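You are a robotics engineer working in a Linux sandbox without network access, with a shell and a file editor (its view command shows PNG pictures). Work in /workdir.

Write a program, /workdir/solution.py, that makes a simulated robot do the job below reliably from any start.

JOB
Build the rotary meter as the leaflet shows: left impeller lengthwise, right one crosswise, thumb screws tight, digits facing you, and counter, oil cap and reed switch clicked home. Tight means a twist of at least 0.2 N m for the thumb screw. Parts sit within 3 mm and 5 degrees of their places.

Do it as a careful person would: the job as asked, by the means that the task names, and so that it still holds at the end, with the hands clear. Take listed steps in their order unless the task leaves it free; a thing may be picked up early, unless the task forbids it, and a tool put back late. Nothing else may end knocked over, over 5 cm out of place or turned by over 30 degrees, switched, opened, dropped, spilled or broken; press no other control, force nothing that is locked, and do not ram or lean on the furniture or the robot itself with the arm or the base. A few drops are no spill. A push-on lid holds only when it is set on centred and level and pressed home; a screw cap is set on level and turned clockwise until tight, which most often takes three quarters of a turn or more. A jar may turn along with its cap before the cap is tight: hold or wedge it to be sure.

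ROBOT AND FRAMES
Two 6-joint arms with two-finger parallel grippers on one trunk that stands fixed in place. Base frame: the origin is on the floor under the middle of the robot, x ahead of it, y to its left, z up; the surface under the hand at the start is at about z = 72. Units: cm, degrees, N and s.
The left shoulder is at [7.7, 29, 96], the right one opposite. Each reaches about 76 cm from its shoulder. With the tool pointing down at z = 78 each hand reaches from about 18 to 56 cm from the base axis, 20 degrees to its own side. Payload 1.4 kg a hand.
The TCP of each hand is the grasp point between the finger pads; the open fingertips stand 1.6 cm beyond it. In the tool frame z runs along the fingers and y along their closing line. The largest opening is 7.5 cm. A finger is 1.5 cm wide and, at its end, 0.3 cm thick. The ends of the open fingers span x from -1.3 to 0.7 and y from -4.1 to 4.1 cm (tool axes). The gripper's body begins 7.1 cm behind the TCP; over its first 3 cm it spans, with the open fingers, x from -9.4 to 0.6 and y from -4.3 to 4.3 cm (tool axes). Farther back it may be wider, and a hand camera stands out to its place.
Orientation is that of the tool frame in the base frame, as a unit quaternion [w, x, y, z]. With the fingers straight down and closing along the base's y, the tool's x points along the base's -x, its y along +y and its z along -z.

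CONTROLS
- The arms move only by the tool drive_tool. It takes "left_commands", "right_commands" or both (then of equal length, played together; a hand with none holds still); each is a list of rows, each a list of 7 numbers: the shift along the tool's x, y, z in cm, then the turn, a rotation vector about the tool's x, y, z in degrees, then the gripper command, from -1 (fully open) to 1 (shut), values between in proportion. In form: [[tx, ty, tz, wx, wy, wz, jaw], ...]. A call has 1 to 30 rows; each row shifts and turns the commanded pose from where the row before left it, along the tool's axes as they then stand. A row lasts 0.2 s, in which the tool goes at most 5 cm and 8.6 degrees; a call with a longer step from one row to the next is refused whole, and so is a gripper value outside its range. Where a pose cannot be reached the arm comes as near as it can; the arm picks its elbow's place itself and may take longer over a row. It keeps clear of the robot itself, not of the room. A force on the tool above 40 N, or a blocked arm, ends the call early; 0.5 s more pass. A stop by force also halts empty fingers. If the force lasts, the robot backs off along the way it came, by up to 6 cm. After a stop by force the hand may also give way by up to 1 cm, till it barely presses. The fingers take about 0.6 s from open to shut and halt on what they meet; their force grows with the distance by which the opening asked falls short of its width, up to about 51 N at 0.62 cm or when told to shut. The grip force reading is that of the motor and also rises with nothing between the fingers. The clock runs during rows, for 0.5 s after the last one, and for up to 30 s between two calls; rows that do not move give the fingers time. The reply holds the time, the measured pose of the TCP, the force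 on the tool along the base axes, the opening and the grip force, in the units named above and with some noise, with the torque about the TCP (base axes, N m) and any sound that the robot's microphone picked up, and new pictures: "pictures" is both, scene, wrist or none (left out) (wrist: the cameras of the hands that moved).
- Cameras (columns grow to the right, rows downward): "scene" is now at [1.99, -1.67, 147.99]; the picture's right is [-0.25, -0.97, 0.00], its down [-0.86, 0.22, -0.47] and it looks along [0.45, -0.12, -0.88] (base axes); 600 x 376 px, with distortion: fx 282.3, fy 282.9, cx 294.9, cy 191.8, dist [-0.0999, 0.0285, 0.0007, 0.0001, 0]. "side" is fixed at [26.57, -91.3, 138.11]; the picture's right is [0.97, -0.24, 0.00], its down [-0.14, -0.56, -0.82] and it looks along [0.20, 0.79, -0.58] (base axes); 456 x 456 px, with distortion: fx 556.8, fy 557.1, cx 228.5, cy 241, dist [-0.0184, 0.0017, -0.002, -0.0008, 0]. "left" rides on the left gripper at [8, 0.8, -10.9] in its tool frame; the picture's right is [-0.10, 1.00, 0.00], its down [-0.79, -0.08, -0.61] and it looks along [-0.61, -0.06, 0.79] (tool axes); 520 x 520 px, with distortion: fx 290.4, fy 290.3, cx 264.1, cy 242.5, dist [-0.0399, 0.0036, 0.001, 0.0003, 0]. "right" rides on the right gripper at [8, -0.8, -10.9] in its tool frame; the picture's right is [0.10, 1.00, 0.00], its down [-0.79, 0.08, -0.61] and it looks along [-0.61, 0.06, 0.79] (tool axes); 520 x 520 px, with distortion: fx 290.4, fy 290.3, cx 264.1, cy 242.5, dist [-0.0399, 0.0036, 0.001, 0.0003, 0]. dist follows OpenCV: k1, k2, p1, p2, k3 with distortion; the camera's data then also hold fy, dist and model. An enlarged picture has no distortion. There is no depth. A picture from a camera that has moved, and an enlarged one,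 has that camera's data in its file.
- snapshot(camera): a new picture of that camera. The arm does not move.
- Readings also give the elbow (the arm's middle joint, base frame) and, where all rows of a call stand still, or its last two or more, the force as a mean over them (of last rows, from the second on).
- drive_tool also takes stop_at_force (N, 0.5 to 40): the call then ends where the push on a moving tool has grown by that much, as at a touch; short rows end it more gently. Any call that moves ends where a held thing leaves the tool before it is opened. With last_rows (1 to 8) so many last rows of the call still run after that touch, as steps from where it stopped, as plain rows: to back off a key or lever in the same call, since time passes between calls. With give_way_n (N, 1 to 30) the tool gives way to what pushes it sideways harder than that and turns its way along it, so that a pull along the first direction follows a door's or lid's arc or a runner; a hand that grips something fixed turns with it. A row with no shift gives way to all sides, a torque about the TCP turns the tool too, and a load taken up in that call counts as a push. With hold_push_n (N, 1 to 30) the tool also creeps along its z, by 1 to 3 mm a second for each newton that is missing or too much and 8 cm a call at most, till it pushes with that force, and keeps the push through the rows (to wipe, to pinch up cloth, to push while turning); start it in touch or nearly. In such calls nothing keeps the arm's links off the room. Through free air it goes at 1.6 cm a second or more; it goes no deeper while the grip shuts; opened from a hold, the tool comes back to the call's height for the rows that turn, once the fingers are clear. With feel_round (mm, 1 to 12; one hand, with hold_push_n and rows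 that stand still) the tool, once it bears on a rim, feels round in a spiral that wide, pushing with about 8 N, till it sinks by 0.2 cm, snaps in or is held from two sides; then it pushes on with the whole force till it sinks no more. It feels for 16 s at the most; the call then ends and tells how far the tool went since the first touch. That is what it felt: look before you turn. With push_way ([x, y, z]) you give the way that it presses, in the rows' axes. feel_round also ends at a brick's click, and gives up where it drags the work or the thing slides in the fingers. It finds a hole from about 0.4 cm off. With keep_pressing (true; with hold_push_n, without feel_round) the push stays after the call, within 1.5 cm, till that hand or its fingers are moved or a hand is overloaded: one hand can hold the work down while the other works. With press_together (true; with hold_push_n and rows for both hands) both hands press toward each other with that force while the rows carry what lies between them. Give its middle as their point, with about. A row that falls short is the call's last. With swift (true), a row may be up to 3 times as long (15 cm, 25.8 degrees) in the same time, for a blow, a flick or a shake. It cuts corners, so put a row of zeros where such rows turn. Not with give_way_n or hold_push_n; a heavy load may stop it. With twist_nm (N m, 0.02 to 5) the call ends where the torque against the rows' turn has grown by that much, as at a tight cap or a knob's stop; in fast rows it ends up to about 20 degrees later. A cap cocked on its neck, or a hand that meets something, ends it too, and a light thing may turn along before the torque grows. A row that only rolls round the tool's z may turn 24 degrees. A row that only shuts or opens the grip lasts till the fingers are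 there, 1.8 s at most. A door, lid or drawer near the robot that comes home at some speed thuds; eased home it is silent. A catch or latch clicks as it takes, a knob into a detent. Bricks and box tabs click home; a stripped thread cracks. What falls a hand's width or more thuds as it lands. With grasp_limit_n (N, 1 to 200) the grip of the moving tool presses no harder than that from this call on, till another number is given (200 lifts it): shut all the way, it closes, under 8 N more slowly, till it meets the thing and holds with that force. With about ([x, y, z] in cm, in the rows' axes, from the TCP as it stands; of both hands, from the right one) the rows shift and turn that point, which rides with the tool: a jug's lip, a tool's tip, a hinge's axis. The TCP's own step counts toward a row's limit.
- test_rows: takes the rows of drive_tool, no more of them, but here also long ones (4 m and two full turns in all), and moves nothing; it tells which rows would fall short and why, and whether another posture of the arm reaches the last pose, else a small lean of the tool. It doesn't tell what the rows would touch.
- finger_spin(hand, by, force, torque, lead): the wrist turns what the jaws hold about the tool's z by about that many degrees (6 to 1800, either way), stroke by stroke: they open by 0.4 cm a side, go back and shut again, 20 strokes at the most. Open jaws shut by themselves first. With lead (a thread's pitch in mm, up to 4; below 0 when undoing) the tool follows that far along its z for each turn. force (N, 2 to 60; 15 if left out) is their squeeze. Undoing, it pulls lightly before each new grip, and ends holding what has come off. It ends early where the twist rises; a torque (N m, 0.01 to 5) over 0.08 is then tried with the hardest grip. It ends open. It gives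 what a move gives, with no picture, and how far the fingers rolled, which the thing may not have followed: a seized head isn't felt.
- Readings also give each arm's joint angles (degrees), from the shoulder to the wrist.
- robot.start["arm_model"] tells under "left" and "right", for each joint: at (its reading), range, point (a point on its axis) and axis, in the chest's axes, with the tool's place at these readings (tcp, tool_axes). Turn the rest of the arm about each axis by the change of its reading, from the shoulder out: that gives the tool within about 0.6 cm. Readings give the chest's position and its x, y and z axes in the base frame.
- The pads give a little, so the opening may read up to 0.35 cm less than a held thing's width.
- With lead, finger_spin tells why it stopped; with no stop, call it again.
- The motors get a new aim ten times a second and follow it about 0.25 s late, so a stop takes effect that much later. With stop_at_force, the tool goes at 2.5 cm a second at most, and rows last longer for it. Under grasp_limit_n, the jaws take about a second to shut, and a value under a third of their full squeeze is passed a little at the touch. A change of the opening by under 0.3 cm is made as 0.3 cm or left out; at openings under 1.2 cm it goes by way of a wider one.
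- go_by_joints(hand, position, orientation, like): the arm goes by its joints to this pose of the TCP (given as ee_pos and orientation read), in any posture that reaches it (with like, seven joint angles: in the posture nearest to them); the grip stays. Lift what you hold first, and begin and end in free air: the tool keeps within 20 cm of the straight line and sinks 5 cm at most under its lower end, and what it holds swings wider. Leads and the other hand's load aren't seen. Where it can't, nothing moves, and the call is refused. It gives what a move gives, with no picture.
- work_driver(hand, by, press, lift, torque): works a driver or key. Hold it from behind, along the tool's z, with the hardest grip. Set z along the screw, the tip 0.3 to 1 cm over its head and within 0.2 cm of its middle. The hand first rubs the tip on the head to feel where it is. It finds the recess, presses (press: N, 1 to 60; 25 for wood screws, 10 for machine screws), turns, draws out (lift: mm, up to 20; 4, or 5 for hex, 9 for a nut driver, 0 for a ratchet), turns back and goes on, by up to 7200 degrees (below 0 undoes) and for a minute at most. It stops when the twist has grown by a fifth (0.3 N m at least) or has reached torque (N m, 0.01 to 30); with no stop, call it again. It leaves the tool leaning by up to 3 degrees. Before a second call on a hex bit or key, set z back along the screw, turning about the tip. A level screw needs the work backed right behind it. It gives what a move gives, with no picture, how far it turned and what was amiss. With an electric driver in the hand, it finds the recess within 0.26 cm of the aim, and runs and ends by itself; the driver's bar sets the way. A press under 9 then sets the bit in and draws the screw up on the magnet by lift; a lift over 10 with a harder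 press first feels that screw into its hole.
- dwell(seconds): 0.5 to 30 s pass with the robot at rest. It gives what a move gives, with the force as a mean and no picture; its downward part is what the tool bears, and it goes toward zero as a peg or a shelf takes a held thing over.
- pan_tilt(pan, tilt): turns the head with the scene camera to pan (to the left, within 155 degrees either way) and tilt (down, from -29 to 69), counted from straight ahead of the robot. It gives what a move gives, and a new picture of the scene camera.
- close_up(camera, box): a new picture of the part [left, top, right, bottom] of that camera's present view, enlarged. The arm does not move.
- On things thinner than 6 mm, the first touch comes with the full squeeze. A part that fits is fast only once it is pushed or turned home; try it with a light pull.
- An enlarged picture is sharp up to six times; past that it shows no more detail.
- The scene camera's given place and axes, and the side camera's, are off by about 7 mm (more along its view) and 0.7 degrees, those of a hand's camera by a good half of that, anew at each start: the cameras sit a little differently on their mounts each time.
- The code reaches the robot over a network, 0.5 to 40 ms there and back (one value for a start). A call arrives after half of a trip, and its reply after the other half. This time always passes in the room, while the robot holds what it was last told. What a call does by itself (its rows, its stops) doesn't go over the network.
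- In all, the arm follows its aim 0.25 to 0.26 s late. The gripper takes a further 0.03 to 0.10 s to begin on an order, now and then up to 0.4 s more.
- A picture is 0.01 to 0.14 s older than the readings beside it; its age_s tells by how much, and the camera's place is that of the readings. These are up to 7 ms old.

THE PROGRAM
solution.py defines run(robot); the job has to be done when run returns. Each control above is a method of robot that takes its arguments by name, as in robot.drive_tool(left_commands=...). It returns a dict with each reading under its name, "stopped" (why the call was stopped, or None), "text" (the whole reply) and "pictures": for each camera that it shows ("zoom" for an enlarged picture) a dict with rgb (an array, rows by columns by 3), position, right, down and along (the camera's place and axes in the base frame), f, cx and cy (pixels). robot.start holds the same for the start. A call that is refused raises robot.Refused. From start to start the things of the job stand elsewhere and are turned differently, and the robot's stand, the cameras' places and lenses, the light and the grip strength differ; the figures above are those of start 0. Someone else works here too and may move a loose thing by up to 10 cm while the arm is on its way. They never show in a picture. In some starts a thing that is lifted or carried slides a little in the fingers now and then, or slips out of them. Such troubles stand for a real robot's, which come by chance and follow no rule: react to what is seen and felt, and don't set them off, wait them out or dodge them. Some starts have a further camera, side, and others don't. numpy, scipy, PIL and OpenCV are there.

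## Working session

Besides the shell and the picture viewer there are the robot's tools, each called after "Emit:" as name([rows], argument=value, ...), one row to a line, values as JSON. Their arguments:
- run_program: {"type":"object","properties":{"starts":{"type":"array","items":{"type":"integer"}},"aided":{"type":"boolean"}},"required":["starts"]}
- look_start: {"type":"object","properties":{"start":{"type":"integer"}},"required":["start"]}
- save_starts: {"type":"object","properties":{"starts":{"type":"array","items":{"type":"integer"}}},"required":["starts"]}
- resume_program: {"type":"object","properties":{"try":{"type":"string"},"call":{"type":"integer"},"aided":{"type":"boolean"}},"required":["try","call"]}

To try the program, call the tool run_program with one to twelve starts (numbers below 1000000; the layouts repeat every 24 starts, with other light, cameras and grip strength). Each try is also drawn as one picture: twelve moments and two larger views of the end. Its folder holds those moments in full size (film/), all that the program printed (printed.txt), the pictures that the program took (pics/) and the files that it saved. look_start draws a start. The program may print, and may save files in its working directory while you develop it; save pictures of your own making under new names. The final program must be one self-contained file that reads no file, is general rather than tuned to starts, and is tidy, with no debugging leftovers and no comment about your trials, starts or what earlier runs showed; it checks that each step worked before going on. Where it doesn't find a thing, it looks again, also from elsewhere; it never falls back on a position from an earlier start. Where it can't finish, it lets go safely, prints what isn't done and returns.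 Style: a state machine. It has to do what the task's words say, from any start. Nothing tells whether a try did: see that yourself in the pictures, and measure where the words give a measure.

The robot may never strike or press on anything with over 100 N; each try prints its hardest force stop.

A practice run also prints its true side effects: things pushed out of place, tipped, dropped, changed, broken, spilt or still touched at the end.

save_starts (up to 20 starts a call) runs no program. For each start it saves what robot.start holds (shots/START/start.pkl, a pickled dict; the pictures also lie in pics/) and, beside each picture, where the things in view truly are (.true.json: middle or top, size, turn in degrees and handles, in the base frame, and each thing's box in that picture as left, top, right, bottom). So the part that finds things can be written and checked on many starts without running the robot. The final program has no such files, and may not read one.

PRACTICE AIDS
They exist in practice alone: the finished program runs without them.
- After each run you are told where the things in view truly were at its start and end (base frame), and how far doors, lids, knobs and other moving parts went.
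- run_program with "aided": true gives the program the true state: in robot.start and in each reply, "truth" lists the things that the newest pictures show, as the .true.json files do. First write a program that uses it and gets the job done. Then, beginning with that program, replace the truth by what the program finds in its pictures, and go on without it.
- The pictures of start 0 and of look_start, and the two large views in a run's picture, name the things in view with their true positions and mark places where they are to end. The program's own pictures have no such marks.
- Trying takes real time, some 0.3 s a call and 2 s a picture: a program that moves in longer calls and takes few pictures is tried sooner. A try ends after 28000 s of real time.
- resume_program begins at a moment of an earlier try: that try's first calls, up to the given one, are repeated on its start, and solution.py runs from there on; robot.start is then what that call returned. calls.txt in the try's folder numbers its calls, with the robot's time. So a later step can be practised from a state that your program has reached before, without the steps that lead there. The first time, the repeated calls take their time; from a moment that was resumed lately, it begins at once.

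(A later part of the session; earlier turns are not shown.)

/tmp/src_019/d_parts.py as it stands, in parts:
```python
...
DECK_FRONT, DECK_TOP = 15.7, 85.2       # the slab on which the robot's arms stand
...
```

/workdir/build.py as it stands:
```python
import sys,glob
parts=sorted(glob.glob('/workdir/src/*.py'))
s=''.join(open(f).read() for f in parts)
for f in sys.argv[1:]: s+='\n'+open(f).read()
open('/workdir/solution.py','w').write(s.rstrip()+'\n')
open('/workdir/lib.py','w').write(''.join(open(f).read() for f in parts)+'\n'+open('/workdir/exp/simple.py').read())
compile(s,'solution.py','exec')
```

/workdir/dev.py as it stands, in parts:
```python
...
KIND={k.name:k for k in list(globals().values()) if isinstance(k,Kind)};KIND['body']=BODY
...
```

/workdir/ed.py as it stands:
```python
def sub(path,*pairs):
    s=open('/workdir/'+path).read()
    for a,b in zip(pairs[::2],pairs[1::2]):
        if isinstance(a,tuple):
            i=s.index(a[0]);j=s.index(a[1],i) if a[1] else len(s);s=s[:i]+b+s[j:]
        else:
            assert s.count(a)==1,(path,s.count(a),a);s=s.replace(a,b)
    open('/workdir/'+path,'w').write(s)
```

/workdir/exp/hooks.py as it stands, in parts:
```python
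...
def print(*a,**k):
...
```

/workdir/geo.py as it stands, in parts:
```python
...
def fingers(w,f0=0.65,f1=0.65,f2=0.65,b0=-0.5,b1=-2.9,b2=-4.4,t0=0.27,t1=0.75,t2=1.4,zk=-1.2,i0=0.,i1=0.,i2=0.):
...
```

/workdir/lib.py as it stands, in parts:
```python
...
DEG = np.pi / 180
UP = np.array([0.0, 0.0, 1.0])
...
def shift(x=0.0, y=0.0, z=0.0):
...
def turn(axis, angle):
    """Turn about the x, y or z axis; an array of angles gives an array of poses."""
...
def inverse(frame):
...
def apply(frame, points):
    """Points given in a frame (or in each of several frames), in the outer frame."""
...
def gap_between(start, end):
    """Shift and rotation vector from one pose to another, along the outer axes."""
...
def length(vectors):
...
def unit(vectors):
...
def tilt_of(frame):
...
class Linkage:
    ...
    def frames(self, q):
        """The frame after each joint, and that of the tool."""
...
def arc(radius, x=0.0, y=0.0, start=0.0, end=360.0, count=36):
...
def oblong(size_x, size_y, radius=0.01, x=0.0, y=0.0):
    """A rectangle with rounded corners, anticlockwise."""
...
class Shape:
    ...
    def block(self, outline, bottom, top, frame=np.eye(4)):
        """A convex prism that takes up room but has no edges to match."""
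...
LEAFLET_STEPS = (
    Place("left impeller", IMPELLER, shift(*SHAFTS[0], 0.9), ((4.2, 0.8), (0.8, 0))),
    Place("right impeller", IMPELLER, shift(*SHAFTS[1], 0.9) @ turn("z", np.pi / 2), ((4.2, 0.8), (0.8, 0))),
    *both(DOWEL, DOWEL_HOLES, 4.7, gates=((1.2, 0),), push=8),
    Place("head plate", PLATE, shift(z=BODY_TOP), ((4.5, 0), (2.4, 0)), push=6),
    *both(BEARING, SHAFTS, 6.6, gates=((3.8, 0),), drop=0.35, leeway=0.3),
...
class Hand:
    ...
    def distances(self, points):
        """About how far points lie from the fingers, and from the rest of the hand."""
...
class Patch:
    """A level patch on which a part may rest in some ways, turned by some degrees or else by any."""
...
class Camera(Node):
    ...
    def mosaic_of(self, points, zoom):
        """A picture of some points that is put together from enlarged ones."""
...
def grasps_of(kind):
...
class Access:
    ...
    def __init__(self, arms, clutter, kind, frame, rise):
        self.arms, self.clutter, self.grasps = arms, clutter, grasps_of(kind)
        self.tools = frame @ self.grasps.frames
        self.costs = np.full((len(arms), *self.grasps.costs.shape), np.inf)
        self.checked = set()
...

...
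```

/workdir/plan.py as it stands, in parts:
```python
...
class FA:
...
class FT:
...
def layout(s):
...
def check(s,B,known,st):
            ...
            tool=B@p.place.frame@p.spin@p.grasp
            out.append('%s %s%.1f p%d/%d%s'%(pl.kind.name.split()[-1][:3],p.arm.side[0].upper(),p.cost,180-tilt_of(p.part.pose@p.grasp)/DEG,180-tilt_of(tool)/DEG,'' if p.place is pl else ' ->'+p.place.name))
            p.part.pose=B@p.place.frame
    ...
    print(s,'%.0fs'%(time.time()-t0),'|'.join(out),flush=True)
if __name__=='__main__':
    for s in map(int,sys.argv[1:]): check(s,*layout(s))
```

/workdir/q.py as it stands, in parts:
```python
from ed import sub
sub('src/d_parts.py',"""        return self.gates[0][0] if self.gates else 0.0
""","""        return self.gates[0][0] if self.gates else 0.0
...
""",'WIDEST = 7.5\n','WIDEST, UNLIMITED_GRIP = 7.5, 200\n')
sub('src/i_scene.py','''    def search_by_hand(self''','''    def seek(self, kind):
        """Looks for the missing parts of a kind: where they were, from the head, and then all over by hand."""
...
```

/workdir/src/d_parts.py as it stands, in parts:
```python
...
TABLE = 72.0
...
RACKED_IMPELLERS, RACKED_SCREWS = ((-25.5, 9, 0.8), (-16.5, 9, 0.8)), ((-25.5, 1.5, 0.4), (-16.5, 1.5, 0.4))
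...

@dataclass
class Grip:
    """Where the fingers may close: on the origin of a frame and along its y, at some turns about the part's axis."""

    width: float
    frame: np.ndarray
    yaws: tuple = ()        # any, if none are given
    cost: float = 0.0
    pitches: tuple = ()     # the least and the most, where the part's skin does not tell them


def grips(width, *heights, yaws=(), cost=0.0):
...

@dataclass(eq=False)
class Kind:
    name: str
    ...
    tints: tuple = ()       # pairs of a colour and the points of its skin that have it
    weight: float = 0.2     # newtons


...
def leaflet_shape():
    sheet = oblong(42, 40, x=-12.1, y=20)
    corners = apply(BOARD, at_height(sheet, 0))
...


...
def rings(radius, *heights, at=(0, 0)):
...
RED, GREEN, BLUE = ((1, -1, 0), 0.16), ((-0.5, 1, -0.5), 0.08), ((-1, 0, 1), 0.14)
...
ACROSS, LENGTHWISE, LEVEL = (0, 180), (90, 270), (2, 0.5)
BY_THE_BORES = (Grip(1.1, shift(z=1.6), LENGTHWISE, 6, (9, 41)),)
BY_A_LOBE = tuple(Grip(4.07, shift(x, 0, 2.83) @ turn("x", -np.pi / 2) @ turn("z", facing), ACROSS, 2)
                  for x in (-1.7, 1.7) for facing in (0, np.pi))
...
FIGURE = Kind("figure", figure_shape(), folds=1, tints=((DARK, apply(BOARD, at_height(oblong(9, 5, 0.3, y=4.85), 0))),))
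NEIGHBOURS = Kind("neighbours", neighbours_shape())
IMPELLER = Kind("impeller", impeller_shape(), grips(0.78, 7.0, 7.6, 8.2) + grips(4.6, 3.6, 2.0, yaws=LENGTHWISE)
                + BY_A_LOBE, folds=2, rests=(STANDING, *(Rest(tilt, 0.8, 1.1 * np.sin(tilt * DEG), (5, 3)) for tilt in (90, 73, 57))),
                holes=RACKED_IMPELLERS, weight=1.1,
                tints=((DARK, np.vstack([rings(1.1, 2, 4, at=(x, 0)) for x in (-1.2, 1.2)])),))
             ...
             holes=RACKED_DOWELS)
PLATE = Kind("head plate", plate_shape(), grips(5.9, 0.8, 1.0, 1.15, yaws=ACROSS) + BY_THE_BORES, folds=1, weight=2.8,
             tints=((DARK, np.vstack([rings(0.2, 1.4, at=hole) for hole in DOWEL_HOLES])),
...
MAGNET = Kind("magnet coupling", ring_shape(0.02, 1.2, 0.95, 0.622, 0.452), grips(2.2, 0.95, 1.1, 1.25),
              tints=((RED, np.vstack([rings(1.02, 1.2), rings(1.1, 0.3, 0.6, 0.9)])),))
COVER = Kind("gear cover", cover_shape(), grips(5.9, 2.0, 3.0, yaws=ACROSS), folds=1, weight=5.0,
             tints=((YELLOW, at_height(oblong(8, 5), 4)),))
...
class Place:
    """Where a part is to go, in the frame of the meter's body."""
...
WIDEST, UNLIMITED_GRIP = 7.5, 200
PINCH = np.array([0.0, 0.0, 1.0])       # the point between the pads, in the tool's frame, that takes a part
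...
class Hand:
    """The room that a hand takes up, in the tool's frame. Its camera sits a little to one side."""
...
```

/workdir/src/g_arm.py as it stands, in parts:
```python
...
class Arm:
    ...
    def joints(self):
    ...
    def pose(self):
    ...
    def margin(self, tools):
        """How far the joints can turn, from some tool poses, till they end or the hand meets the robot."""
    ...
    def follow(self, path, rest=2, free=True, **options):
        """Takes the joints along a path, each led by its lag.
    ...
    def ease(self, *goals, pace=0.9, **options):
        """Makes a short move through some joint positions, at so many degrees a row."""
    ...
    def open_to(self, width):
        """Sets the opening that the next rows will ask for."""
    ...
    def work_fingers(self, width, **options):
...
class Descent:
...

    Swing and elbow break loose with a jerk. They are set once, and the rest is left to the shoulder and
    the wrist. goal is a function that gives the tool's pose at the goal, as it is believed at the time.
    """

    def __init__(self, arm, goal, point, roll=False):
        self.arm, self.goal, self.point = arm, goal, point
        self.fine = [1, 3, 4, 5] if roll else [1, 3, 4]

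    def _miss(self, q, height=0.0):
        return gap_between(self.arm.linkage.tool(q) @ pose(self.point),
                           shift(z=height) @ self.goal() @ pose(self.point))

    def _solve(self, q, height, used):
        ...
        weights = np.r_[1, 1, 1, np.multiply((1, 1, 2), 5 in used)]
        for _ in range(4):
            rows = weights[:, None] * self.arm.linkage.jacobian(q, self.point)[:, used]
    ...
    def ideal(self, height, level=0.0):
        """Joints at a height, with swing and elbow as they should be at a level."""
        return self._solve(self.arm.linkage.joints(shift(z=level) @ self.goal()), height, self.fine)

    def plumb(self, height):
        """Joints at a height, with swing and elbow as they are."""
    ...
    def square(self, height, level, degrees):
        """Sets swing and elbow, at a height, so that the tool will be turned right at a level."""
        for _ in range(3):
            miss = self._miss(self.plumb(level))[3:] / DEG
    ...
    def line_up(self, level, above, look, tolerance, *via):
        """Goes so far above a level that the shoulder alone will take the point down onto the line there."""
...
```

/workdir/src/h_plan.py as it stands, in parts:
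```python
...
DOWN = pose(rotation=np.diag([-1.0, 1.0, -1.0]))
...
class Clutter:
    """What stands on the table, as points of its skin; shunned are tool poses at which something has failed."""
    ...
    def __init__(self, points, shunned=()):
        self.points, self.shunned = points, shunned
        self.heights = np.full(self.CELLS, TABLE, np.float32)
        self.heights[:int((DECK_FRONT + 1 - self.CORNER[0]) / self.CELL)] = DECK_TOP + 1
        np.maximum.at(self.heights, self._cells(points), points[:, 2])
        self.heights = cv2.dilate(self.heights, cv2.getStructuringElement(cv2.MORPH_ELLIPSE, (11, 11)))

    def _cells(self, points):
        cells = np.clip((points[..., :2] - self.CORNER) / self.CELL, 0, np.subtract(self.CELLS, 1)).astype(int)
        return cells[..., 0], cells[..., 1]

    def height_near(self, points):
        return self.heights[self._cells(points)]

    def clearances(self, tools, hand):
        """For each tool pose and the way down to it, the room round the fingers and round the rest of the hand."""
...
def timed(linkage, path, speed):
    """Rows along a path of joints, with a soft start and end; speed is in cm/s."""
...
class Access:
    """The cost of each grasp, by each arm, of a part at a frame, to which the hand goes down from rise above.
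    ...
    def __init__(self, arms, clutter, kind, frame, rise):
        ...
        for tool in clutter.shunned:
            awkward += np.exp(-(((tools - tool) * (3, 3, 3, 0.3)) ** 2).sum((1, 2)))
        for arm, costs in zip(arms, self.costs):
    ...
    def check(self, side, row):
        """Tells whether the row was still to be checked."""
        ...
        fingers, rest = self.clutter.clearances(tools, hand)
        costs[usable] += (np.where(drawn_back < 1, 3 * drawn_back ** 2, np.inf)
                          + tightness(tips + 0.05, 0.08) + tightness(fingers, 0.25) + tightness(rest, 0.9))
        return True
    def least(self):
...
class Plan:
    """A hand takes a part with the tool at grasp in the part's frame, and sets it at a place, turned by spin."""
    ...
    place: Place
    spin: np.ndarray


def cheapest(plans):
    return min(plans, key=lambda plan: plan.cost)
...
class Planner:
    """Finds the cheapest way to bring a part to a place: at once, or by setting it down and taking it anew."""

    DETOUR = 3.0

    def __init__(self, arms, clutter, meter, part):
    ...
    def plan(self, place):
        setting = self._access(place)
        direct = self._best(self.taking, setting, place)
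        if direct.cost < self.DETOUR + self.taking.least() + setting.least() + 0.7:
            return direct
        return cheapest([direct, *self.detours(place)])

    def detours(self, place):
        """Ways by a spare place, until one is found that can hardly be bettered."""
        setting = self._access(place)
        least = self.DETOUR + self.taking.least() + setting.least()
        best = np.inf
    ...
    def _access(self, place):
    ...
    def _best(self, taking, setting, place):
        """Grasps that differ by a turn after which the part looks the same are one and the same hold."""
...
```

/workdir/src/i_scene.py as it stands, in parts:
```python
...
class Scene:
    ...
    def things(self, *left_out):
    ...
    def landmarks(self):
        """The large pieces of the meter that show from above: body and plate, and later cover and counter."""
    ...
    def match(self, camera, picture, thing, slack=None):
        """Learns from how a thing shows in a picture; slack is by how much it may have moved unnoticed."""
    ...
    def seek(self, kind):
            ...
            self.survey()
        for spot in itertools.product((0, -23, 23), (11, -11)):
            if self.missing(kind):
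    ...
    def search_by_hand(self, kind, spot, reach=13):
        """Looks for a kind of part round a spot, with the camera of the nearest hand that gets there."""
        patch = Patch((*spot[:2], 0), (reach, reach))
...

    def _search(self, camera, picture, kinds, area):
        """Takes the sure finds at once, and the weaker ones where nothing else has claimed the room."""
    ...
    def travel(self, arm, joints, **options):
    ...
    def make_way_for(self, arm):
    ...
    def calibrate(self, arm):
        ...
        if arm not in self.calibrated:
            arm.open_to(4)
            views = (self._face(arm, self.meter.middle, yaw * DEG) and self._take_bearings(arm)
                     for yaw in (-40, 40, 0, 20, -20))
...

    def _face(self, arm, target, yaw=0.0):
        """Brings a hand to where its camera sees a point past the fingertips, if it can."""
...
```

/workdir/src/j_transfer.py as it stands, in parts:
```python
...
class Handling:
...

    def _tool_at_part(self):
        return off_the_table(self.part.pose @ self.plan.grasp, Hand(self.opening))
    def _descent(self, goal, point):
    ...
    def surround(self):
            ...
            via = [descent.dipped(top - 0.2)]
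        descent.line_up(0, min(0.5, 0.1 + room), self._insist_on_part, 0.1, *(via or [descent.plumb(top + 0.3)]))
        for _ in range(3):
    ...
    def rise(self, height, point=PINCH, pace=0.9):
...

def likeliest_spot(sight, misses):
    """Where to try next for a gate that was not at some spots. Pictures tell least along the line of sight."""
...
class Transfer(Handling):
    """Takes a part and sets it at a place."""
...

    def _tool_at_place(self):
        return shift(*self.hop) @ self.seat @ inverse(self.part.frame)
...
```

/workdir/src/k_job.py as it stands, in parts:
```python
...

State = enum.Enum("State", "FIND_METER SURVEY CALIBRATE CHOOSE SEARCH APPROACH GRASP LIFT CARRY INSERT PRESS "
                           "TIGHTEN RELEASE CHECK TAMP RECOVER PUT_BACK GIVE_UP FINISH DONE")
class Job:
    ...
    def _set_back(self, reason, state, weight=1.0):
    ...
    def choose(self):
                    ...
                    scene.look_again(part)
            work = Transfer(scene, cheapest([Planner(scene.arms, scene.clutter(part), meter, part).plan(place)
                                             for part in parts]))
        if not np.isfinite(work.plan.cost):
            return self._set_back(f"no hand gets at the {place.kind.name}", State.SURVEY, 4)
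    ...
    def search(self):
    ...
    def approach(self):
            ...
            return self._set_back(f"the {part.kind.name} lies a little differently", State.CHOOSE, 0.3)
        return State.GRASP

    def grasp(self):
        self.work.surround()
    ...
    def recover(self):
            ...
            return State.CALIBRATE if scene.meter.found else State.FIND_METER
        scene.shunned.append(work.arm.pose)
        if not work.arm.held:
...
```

View /tmp/m.png

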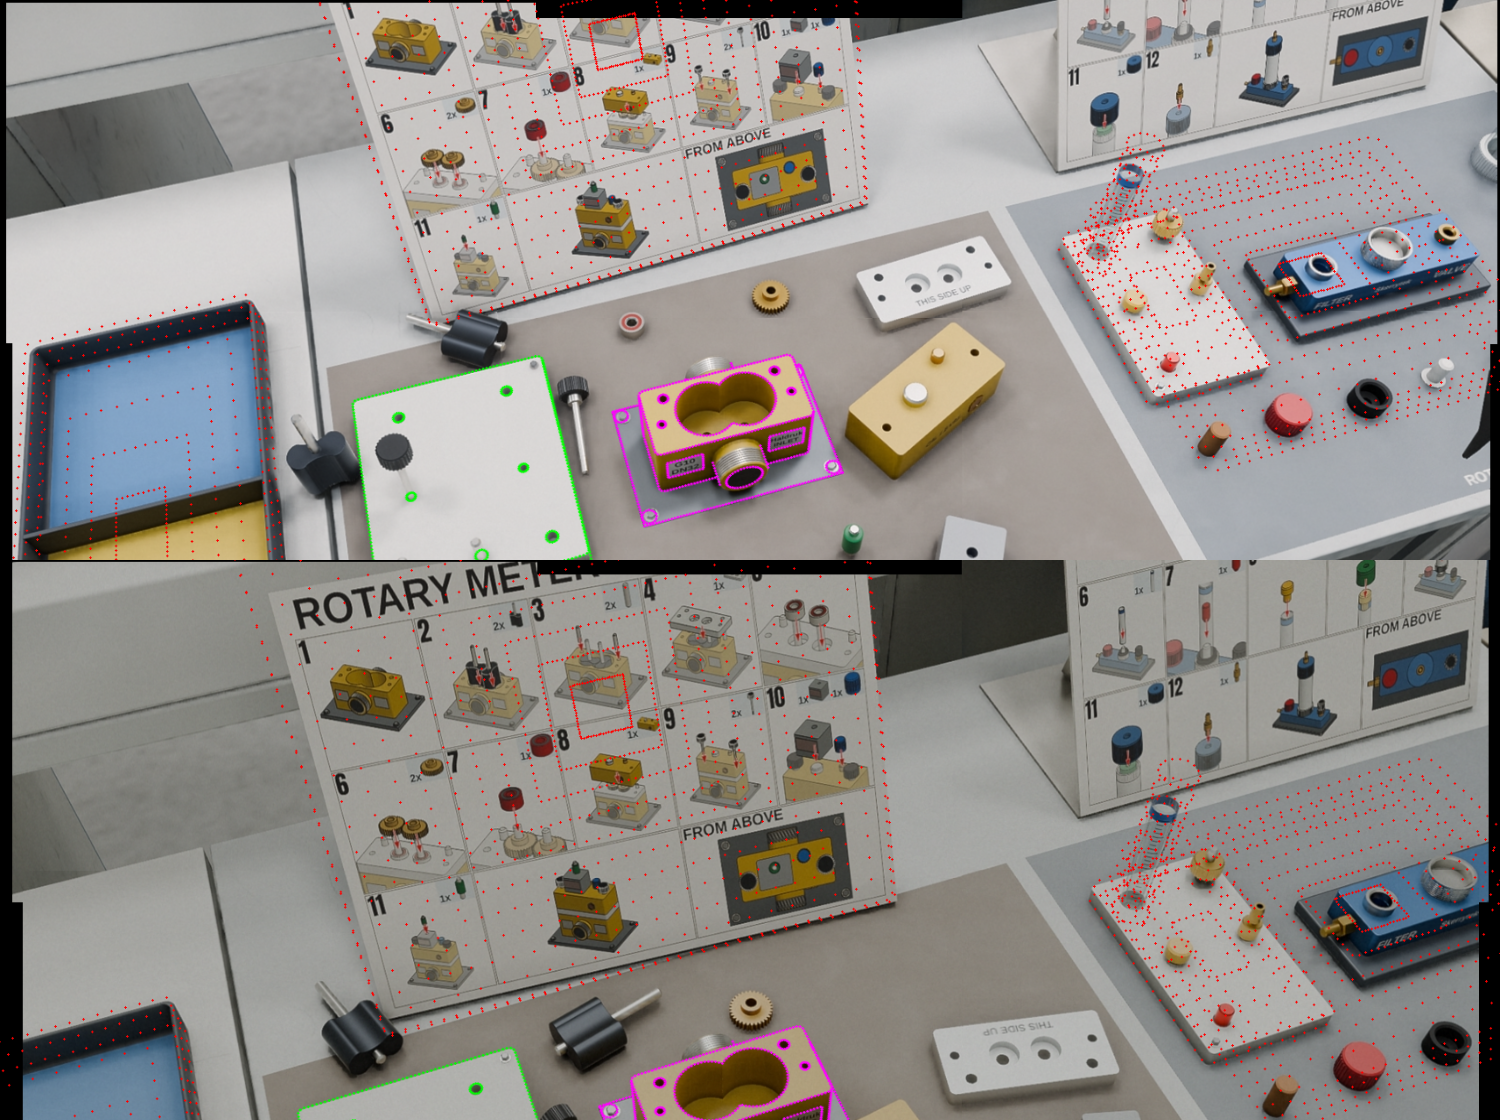

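```bash
cd /workdir && python3 - <<'E'
from ed import sub
sub('src/d_parts.py','oblong(42, 40, x=-12.1, y=20)','oblong(41.4, 40, x=-11.8, y=20)',
'BY_THE_BORES = (Grip(1.1, shift(z=1.6), LENGTHWISE, 6, (9, 41)),)\n',
'BY_AN_END = tuple(Lever((5.0 * side, 0, 0.9), (-3.3 * side, 0, 0.9), 2.95) for side in (-1, 1))\n',
'yaws=ACROSS) + BY_THE_BORES, folds=1, weight=2.8,','yaws=ACROSS), folds=1, weight=2.8, levers=BY_AN_END,',
'folds=1, weight=5.0,','folds=1, weight=5.0, levers=BY_AN_END,',
'holes=RACKED_IMPELLERS, weight=1.1,','holes=RACKED_IMPELLERS, weight=1.1, levers=(Lever((0, 0, 7.6), (0, 0, 2.4), 0.4),),',
'''@dataclass(eq=False)
class Kind:''','''@dataclass
class Lever:
    """A push from the side, near one end, swings a long part about a pivot."""

    end: tuple
    pivot: tuple
    half_width: float


@dataclass(eq=False)
class Kind:''',
'''    weight: float = 0.2 ''','''    levers: tuple = ()
    weight: float = 0.2 ''',
'''NEIGHBOURS = Kind(''','''SPOT = Kind("spot for the closed fingers", Shape(0.1).block(arc(0.05), 0, 0.1), folds=1,
            grips=tuple(Grip(0, turn("x", lean * DEG), pitches=(-60, 60)) for lean in range(-60, 61, 10)))
NEIGHBOURS = Kind(''',
'tints=((RED, np.vstack([rings(1.02, 1.2), rings(1.1, 0.3, 0.6, 0.9)])),))','tints=((RED, np.vstack([rings(1.05, 1.2), rings(1.1, 0.3, 0.6, 0.9)])),))')
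sub('src/g_arm.py','''    the wrist. goal is a function that gives the tool's pose at the goal, as it is believed at the time.
''','''    the wrist. goal is a function that gives the tool's pose at the goal, as it is believed at the time.
    For empty fingers of which one overhangs the other, the line leans with them.
''','''        self.fine = [1, 3, 4, 5] if roll else [1, 3, 4]
''','''        self.fine = [1, 3, 4, 5] if roll else [1, 3, 4]
        across = goal()[:3, 1] * (not arm.held)
        self.way = (UP - across[2] * across) / (1 - across[2] ** 2)
''','shift(z=height) @ self.goal() @ pose(self.point))','pose(height * self.way) @ self.goal() @ pose(self.point))',
'joints(shift(z=level) @ self.goal())','joints(pose(level * self.way) @ self.goal())')
sub('src/h_plan.py',('        self.heights = np.full(self.CELLS','    def _cells'),
'''        heights = np.full(self.CELLS, TABLE, np.float32)
        heights[:int((DECK_FRONT + 1 - self.CORNER[0]) / self.CELL)] = DECK_TOP + 1
        np.maximum.at(heights, self._cells(points), points[:, 2])
        self.tops = cv2.morphologyEx(heights, cv2.MORPH_CLOSE, np.ones((5, 5), np.uint8))
        self.heights = cv2.dilate(heights, cv2.getStructuringElement(cv2.MORPH_ELLIPSE, (11, 11)))

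    def including(self, points):
        return Clutter(np.vstack([self.points, points]), self.shunned)

''','''    def clearances(self''','''    def covers(self, points):
        return self.tops[self._cells(points)] > np.maximum(points[..., 2], TABLE + 0.3)

    def blockage(self, eyes, targets):
        """For about how many cm each line of sight runs through things."""
        return self.covers(np.linspace(targets, eyes, 50)[4:]).mean(0) * length(eyes - targets)

    def clearances(self''',
'''            awkward += np.exp(-(''','''            awkward += 1.5 * np.exp(-(''',
'''        costs[usable] += (np.where(drawn_back < 1, 3 * drawn_back ** 2, np.inf)
''','''        hidden = self.clutter.blockage(apply(tools, hand.camera[:3, 3]) + 0.5 * UP, apply(tools, PINCH))
        costs[usable] += (np.where(drawn_back < 1, 3 * drawn_back ** 2, np.inf) + np.clip(2 * hidden - 1, 0, 6)
''','''    spin: np.ndarray

''','''    spin: np.ndarray
    sweep: np.ndarray = None    # or it shoves the part there, with the tool at these poses in the part's frame

''',
'''    DETOUR = 3.0
''','''    DETOUR, SHOVE = 3.0, 2.0
''',
'''        if direct.cost < self.DETOUR + self.taking.least() + setting.least() + 0.7:
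            return direct
        return cheapest([direct, *self.detours(place)])

    def detours(self, place):
        """Ways by a spare place, until one is found that can hardly be bettered."""
        setting = self._access(place)
''','''        if best.cost > self.DETOUR + self.taking.least() + setting.least() + 0.7:
            best = cheapest([best, *self._detours(setting, place)])
        trouble = self.taking.least() if np.isfinite(best.cost) else np.inf
        shoves = self._shoves() if trouble > self.SHOVE + 1 else ()
        return cheapest([shove for shove in shoves if shove.cost < trouble] or [best])

    def _shoves(self):
        """Ways to swing the part round with the closed fingers. Their cost counts in that of taking it then."""
        for lever, way in itertools.product(self.part.kind.levers, (-1, 1)):
            end, pivot = apply(self.part.pose, (lever.end, lever.pivot))
            if max(end[2], pivot[2]) < TABLE + 1.5:
                start = end - way * (lever.half_width + 1.6) * unit(np.cross(UP, end - pivot))
                swings = pose(pivot) @ turn("z", way * np.arange(0, 121, 15) * DEG) @ pose(-pivot)
                yield from self._swings(swings @ self.part.pose, apply(swings, np.r_[start[:2], TABLE + 1.0]))

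    def _swings(self, frames, spots):
        """The fingers begin a step short of the part, so they go a step farther than it does."""
        kind, clutter = self.part.kind, self.clutter
        skins = apply(frames, kind.shape.skin)
        taking = [min(Access(self.arms, clutter, kind, frame, 2.5).least(), 20) for frame in frames]
        pushing = [Access(self.arms, clutter.including(skin), SPOT, pose(spot), 2.5) for skin, spot in zip(skins, spots)]
        for end in range(2, len(frames) - 1):
            while True:
                total = np.mean([access.costs for access in pushing[:end + 2]], 0)
                side, row, column = np.unravel_index(total.argmin(), total.shape)
                if not any([access.check(side, row) for access in pushing[:end + 2]]):
                    break
            cost = self.SHOVE + total.min() / 2 + np.mean(taking[end - 1:end + 2])
            cost += 40 * clutter.covers(skins[:end + 1]).mean(1).max()
            sweep = inverse(self.part.pose) @ [access.tools[row, column] for access in pushing[:end + 2]]
            place = Place("mat", kind, inverse(self.meter) @ frames[end])
            yield Plan(cost, self.arms[side], self.part, sweep[0], 0.0, place, np.eye(4), sweep)

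    def _detours(self, setting, place):
        """Ways by a spare place, until one is found that can hardly be bettered."""
''','direct = self._best(self.taking, setting, place)','best = self._best(self.taking, setting, place)',
'''at once, or by setting it down and taking it anew."""''','''at once, or by first moving it to where it is handier."""''')
sub('src/j_transfer.py','''        descent.line_up(0, min(0.5, 0.1 + room), self''','''        above = min(0.5, 0.1 + room) / (1 + 3 * length(descent.way[:2]))
        descent.line_up(0, above, self''',
'''def likeliest_spot(''','''class Shove(Handling):
    """Swings a long part round on the table, with the closed fingers."""

    def sweep(self):
        arm, descent = self.arm, self._descent(self._tool_at_part, PINCH)
        self.opening = 0.0
        arm.work_fingers(self.opening)
        descent.line_up(0, 0.3, self._look_at_part, 0.25, descent.plumb(2))
        path = arm.linkage.joints(self.part.pose @ self.plan.sweep)
        self.part.frame, self.part.found = self.place.frame, False
        arm.follow(timed(arm.linkage, np.vstack([arm.joints, path]), 3), free=False)
        arm.ease((arm.joints + path[-2]) / 2)
        self.rise(3.5)


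def likeliest_spot(''',
'''    def _tool_at_part(self):''','''    def goal(self):
        """Where the tool is bound for."""
        return self._tool_at_part()

    def _tool_at_part(self):''',
'''    def _tool_at_place(self):''','''    def goal(self):
        return self._tool_at_place() if self.arm.held else self._tool_at_part()

    def _tool_at_place(self):''')
sub('src/k_job.py','APPROACH GRASP','APPROACH SHOVE GRASP',
('''            work = Transfer(scene, cheapest(''','''        if not np.isfinite'''),
'''            plan = cheapest([Planner(scene.arms, scene.clutter(part), meter, part).plan(place) for part in parts])
            work = Transfer(scene, plan) if plan.sweep is None else Shove(scene, plan)
''','''        return State.GRASP

''','''        return State.SHOVE if isinstance(self.work, Shove) else State.GRASP

    def shove(self):
        self.work.sweep()
        return self._set_back(f"the {self.work.part.kind.name} had to be turned round first", State.SEARCH, 0.5)

''','scene.shunned.append(work.arm.pose)','scene.shunned += [work.arm.pose, work.goal()]')
sub('src/i_scene.py',('''        """Looks for a kind of part round a spot''','    def _search('),
'''        """Looks for a kind of part round a spot, with the camera of the hand that sees it best."""
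        patch = Patch((*spot[:2], 0), (reach, reach))
        arm = self._face(self.arms, apply(self.meter.pose, patch.middle), range(-90, 91, 30), WIDEST)
        if arm:
            picture = arm.camera.mosaic_of(apply(self.meter.pose, patch.corners), 1.85)
            for thing in self.landmarks():
                self.match(arm.camera, picture, thing)
            self._search(arm.camera, picture, [kind], patch)

''',
'for spot in itertools.product((0, -23, 23), (11, -11)):','for spot in ((-4, 7), (4, 7), (0, -11), *itertools.product((-23, 23), (11, -11))):',
'''            arm.open_to(4)
            views = (self._face(arm, self.meter.middle, yaw * DEG) and''','''            views = (self._face([arm], self.meter.middle, [yaw], 4) and''',
('    def _face(self',None),'''    def _face(self, arms, target, yaws, opening):
        """Brings a hand to where its camera sees a point past the fingertips. Gives that arm, if there is one."""
        clutter, offers = self.clutter(), []
        views = np.array(list(itertools.product((15, 19, 24, 30), range(-5, 50, 5), yaws)))
        for arm in arms:
            away = target - arm.linkage.base
            facing = pose(target) @ turn("z", np.arctan2(away[1], away[0]))
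            tools = np.array([facing @ turn("y", -pitch * DEG) @ turn("z", yaw * DEG) @ DOWN @ shift(z=-distance)
                              for distance, pitch, yaw in views])
            costs = abs(views - (15, 15, 0)) @ (0.1, 0.01, 0.01) + length(away) / 100
            costs += clutter.blockage(apply(tools, arm.camera.frame[:3, 3]), target)
            good = (arm.margin(tools) > 5 * DEG) & (np.minimum(*clutter.clearances(tools, Hand(WIDEST))) > 5)
            offers += [(cost, arm, tool) for cost, tool in zip(costs[good], tools[good])]
        if not offers:
            return None
        _, arm, tool = min(offers, key=lambda offer: offer[0])
        self.make_way_for(arm)
        arm.open_to(opening)
        self.travel(arm, arm.linkage.joints(tool))
        return arm


''')
sub('plan.py',"'' if p.place is pl else ' ->'+p.place.name","'' if p.place is pl else ' ->'+p.place.name if p.sweep is None else ' SHOVE %d'%(gap_between(p.part.pose,B@p.place.frame)[5]/DEG)","range(3)","range(4)")
sub('psum.py',"float(re.search(r' [LR](\\S+)',x)[1])>2.5","'NONE' in x or float(re.search(r' [LR](\\S+)',x)[1])>3.4 or 'SHOVE' in x")
E
python3 build.py; (./py plan.py 1 3 4 8 19 > /tmp/pa.txt & ./py plan.py 10 11 14 18 > /tmp/pb.txt; wait); python3 psum.py
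```

```text
1 63s imp R8.4 p21/20 ->mat|imp L28.8 p57/58 ->mat|scr R11.0 p27/18 ->mat
3 81s imp R14.8 p36/35 ->mat|pla R11.3 p40/40 ->mat|pla R6.1 p19/19|cov R5.5 p10/10 ->mat|cou R4.6 p19/19|cap R3.7 p30/30
4 100s pla R3.6 p30/30 SHOVE -29|pla R4.1 p25/25|scr R10.6 p21/18 ->mat
8 64s pla R3.1 p26/26 SHOVE -59|scr R9.0 p14/23 ->mat|swi R6.8 p23/70
19 16s pla R4.0 p19/19|NONE magnet coupling
10 78s imp L7.5 p30/30 ->mat|imp L9.0 p45/45 ->mat|swi L14.8 p35/30 ->mat|swi L3.5 p15/75
11 28s pla R3.9 p19/19|bea L10.2 p0/0 ->mat|swi R6.3 p50/50
14 41s imp L10.3 p34/34 ->mat|pla R5.5 p14/14|scr L9.3 p19/17 ->mat
18 37s pla R3.1 p30/29 SHOVE 59|pla R6.4 p14/14|bea R5.0 p45/45
```

```bash
cd /workdir && python3 - <<'E'
from ed import sub
sub('src/h_plan.py','''        hidden = self.clutter.blockage(apply(tools, hand.camera[:3, 3]) + 0.5 * UP, apply(tools, PINCH))
''','''        looking = shift(z=max(self.rise - 2.3, 0.2)) @ tools
        hidden = self.clutter.blockage(apply(looking, hand.camera[:3, 3]), apply(looking, PINCH))
''','self.arms, self.clutter, self.grasps = arms, clutter, grasps_of(kind)','self.arms, self.clutter, self.grasps, self.rise = arms, clutter, grasps_of(kind), rise',
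'''            sweep = inverse(self.part.pose) @''','''            #DBG
            sweep = inverse(self.part.pose) @''')
E
python3 build.py; sed -i 's/#DBG/print(end,"LR"[side],"tool %.1f"%total.min(),np.round([a.costs[side,row,column] for a in pushing[:end+2]],1),"each",np.round([a.least() for a in pushing[:end+2]],1),"take",np.round(taking[end-1:end+2],1),"cov %.2f"%clutter.covers(skins[:end + 1]).mean(1).max(),"cost %.1f"%cost,(self.arms[side].linkage.joints(pushing[0].tools[row,column])\/DEG).round())/' lib.py; sed -i '/#DBG/d' src/h_plan.py; cat > sk4.py <<'E'
from plan import *
def case(s,name,pick):
    B,known,st=layout(s);arms=[FA(st,h) for h in('left','right')];T=[FT(KIND[n],B@f) for n,f in known]
    t=max([t for t in T if t.kind.name==name],key=pick)
    for pl in LEAFLET_STEPS:
        o=[o for o in T if o.kind is pl.kind and not o.built and o is not t]
        if pl.thread: continue
        if not o: break
        o[0].pose=B@pl.frame;o[0].built=True
    cl=Clutter(np.vstack([apply(o.pose,o.shape.skin) for o in T if o is not t]))
    P=Planner(arms,cl,B,t);print('==',s,name,P.taking.least());t0=time.time();list(P._shoves());print(time.time()-t0)
far=lambda t:t.pose[0,3]+5*tilt_of(t.pose)
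case(1,'impeller',far);case(3,'impeller',far)
E
./py sk4.py
```

```text
== 1 impeller 13.667253245379166
2 L tool inf [inf inf inf inf] each [6.6 8.4 inf inf] take [20.  20.   6.6] cov 0.01 cost inf [ -27.  127.   24. -217.   17.   62.]
3 L tool inf [inf inf inf inf inf] each [6.6 8.4 inf inf inf] take [20.   6.6  9.7] cov 0.10 cost inf [ -27.  127.   24. -217.   17.   62.]
4 L tool inf [inf inf inf inf inf inf] each [6.6 8.4 inf inf inf inf] take [ 6.6  9.7 20. ] cov 0.14 cost inf [ -27.  127.   24. -217.   17.   62.]
5 L tool inf [inf inf inf inf inf inf inf] each [6.6 8.4 inf inf inf inf inf] take [ 9.7 20.  20. ] cov 0.14 cost inf [ -27.  127.   24. -217.   17.   62.]
6 L tool inf [inf inf inf inf inf inf inf inf] each [ 6.6  8.4  inf  inf  inf  inf  inf 27.9] take [20. 20.  6.] cov 0.14 cost inf [ -27.  127.   24. -217.   17.   62.]
7 L tool inf [inf inf inf inf inf inf inf inf inf] each [ 6.6  8.4  inf  inf  inf  inf  inf 27.9  6.3] take [20.   6.   4.5] cov 0.14 cost inf [ -27.  127.   24. -217.   17.   62.]
2 L tool inf [inf inf inf inf] each [ inf  inf 45.8 12.4] take [9.  7.4 3.2] cov 0.00 cost inf [ -29.  127.   24. -217.   16.   63.]
3 L tool inf [inf inf inf inf inf] each [ inf  inf 45.8 12.4  6.1] take [7.4 3.2 4.9] cov 0.00 cost inf [ -29.  127.   24. -217.   16.   63.]
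4 L tool inf [inf inf inf inf inf inf] each [ inf  inf 45.8 12.4  6.1  3.7] take [3.2 4.9 4. ] cov 0.01 cost inf [ -29.  127.   24. -217.   16.   63.]
5 L tool inf [inf inf inf inf inf inf inf] each [ inf  inf 45.8 12.4  6.1  3.7  2.7] take [4.9 4.  3.4] cov 0.01 cost inf [ -29.  127.   24. -217.   16.   63.]
6 L tool inf [inf inf inf inf inf inf inf inf] each [ inf  inf 45.8 12.4  6.1  3.7  2.7  2.2] take [4.  3.4 6.1] cov 0.01 cost inf [ -29.  127.   24. -217.   16.   63.]
7 L tool inf [inf inf inf inf inf inf inf inf inf] each [ inf  inf 45.8 12.4  6.1  3.7  2.7  2.2  1.8] take [3.4 6.1 6.2] cov 0.01 cost inf [ -29.  127.   24. -217.   16.   63.]
11.459979772567749
== 3 impeller 7.139236803114166
2 L tool inf [inf inf inf inf] each [ 8.3 13.6  inf  inf] take [20 20 20] cov 0.01 cost inf [ -40.  126.   24. -218.    6.   67.]
3 L tool inf [inf inf inf inf inf] each [ 8.3 13.6  inf  inf  inf] take [20.  20.  10.1] cov 0.03 cost inf [ -40.  126.   24. -218.    6.   67.]
4 L tool inf [inf inf inf inf inf inf] each [ 8.3 13.6  inf  inf  inf  inf] take [20.  10.1  9. ] cov 0.06 cost inf [ -40.  126.   24. -218.    6.   67.]
5 L tool inf [inf inf inf inf inf inf inf] each [ 8.3 13.6  inf  inf  inf  inf  inf] take [10.1  9.   4.8] cov 0.06 cost inf [ -40.  126.   24. -218.    6.   67.]
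6 L tool inf [inf inf inf inf inf inf inf inf] each [ 8.3 13.6  inf  inf  inf  inf  inf  4.9] take [9.  4.8 2.4] cov 0.06 cost inf [ -40.  126.   24. -218.    6.   67.]
7 L tool inf [inf inf inf inf inf inf inf inf inf] each [ 8.3 13.6  inf  inf  inf  inf  inf  4.9  1.3] take [4.8 2.4 4.3] cov 0.06 cost inf [ -40.  126.   24. -218.    6.   67.]
2 L tool inf [inf inf inf inf] each [ inf 31.8 11.2 11.3] take [15.2 12.5 12.8] cov 0.00 cost inf [ -41.  126.   24. -218.    4.   68.]
3 L tool inf [inf inf inf inf inf] each [ inf 31.8 11.2 11.3  6.4] take [12.5 12.8  6.8] cov 0.00 cost inf [ -41.  126.   24. -218.    4.   68.]
4 L tool inf [inf inf inf inf inf inf] each [ inf 31.8 11.2 11.3  6.4  5.9] take [12.8  6.8  5.3] cov 0.00 cost inf [ -41.  126.   24. -218.    4.   68.]
5 L tool inf [inf inf inf inf inf inf inf] each [ inf 31.8 11.2 11.3  6.4  5.9  5.1] take [6.8 5.3 4.1] cov 0.00 cost inf [ -41.  126.   24. -218.    4.   68.]
6 L tool inf [inf inf inf inf inf inf inf inf] each [ inf 31.8 11.2 11.3  6.4  5.9  5.1  4.5] take [5.3 4.1 8.8] cov 0.00 cost inf [ -41.  126.   24. -218.    4.   68.]
7 L tool inf [inf inf inf inf inf inf inf inf inf] each [ inf 31.8 11.2 11.3  6.4  5.9  5.1  4.5  5.2] take [ 4.1  8.8 20. ] cov 0.00 cost inf [ -41.  126.   24. -218.    4.   68.]
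56.14264392852783
```

```bash
cd /workdir && python3 build.py && cat > sk5.py <<'E'
from plan import *
rng=np.random.default_rng(0)
def setup(s,name,pick):
    B,known,st=layout(s);arms=[FA(st,h) for h in('left','right')];T=[FT(KIND[n],B@f) for n,f in known]
    t=max([t for t in T if t.kind.name==name],key=pick)
    for pl in LEAFLET_STEPS:
        o=[o for o in T if o.kind is pl.kind and not o.built and o is not t]
        if pl.thread: continue
        if not o: break
        o[0].pose=B@pl.frame;o[0].built=True
    return arms,Clutter(np.vstack([apply(o.pose,o.shape.skin) for o in T if o is not t])),B,t
far=lambda t:t.pose[0,3]+5*tilt_of(t.pose)
def slack(arm,cl,t,tools,w):
    "min over: reach to spare (cm), rooms"
    hand=Hand(w+.4,arm.linkage.mirror);k=arm.linkage
    q=k.joints(tools);m=np.minimum(q-k.LOW,k.HIGH-q)[:,[0,1,3,4,5]].min(1)*5
    L=lambda e:np.sqrt(26.4**2+25.22**2+2*26.4*25.22*np.cos(e-13.76*DEG))
    reach=L(24*DEG)-L(q[:,2])-length((k.tool(q)-tools)[:,:3,3])
    tips=apply(tools,hand.tips)[...,2].min(1)-TABLE
    s=np.minimum.reduce([m,reach,tips*8+.3]);ok=s>max(-1,np.percentile(s,70));r=np.full((3,len(s)),-9.)
    if ok.any():
        r[0,ok],r[1,ok]=cl.clearances(tools[ok],hand)
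        skin=apply(inverse(tools[ok])@t.pose,t.shape.skin[::3]);f,_=Hand(w).distances(skin)
        r[2,ok]=np.where(abs(skin[...,1])>w/2+.5,f,1).min(1)
    return np.minimum.reduce([s,r[0]*2,r[1],r[2]*4]),np.c_[reach,tips,r.T,q/DEG]
if __name__=='__main__':
  for s in(1,3):
    arms,cl,B,t=setup(s,'impeller',far);print('==',s,t.pose[:3,3])
    fam={'shaft':(.78,lambda u:shift(z=7.3+1.6*u),1),'stub':(.78,lambda u:shift(z=.0+.1*u),1),'body':(4.6,lambda u:shift(z=2.8+1.6*u)@turn('z',np.pi/2),0)}
    for x in(-1,1): fam['lobe%d'%x]=(4.07,lambda u,x=x:shift(x*(1.7+.4*u),0,2.83)@turn('x',-np.pi/2),0)
    for name,(w,F,rnd) in fam.items():
      for sk in(0,10):
        for arm in arms:
            sc=np.array([1,np.pi,np.pi*rnd,sk*DEG,sk*DEG]);best=(-9,)
            for flip in (0,np.pi):
                X=rng.uniform(-1,1,(1500 if rnd else 200,5))
                for it in range(5):
                    P=X*sc;tools=t.pose@turn('z',P[:,2])@np.array([F(u) for u in P[:,0]])@turn('z',flip)@turn('y',-P[:,1])@DOWN@turn('x',P[:,3])@turn('z',P[:,4])@pose(-PINCH)
                    v,info=slack(arm,cl,t,tools,w);o=np.argsort(-v)[:6]
                    if v[o[0]]>best[0]: best=(v[o[0]],P[o[0]]/[1,DEG,DEG,DEG,DEG],info[o[0]])
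                    X=np.clip(np.repeat(X[o],20,0)+rng.normal(size=(120,5))*[.3,.02,.02,.3,.3]*.7**it,-1,1)
            if best[0]>-.3: print(name,sk,arm.side,'%.2f'%best[0],best[1].round(1),best[2][:5],best[2][5:].round())
E
./py sk5.py
```

```text
== 1 [65.85  1.97 72.98]
stub 0 left 0.16 [  0.1 137.  -98.5  -0.    0. ] [ 0.16 -0.02  0.27  0.19  0.13] [-30.  86.  27.  28.  30. -43.]
stub 0 right 0.47 [ -0.4 136.1  94.   -0.   -0. ] [0.55 0.04 0.52 0.47 0.16] [28. 83. 33. 17. -3.  9.]
stub 10 left 0.40 [  0.2 134.7 -96.5   6.9   7.4] [0.82 0.01 0.44 0.4  0.26] [-29.  81.  37.  21.  23. -33.]
stub 10 right 0.53 [ -0.8 136.3 -85.4   0.6 -10. ] [0.56 0.06 0.4  0.53 0.29] [29. 83. 33. 17. -4.  0.]
== 3 [63.89 -4.59 73.09]
shaft 0 right -0.08 [ -0.8 -70.8 105.3   0.    0. ] [ 0.67 -0.   -0.04  0.15  0.23] [ 18.  78.  35.  45.  14. -72.]
shaft 10 right 0.26 [ -0.9 -68.3  98.7   4.   -5.7] [0.26 0.   0.14 0.36 0.12] [ 18.  81.  29.  49.  17. -76.]
stub 0 left -0.21 [  0.7 113.1 120.3   0.    0. ] [-0.14 -0.05  0.45 -0.21 -0.03] [-33.  87.  24.  31.  -3.  62.]
stub 0 right 0.13 [ -0.2 -61.4 106.9   0.    0. ] [0.55 0.02 0.27 0.21 0.03] [ 21.  80.  33.  39.  21. -68.]
stub 10 left -0.09 [  0.1 112.  -50.4   7.2   0. ] [ 0.24 -0.04 -0.05 -0.09  0.06] [-34.  85.  29.  28.  -1.  65.]
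stub 10 right 0.48 [ -0.3 -61.7 -81.5   8.3  -0. ] [0.56 0.03 0.31 0.52 0.12] [ 22.  80.  34.  38.  20. -64.]
lobe1 0 right 0.91 [-0.3 38.4  0.  -0.  -0. ] [1.72 0.18 0.86 0.91 0.26] [ 23.  75.  45.  22. -14.  19.]
lobe1 10 right 0.97 [-0.7 38.  -0.  -1.2 -3.2] [1.83 0.2  0.93 0.97 0.27] [ 23.  75.  46.  21. -13.  15.]
```

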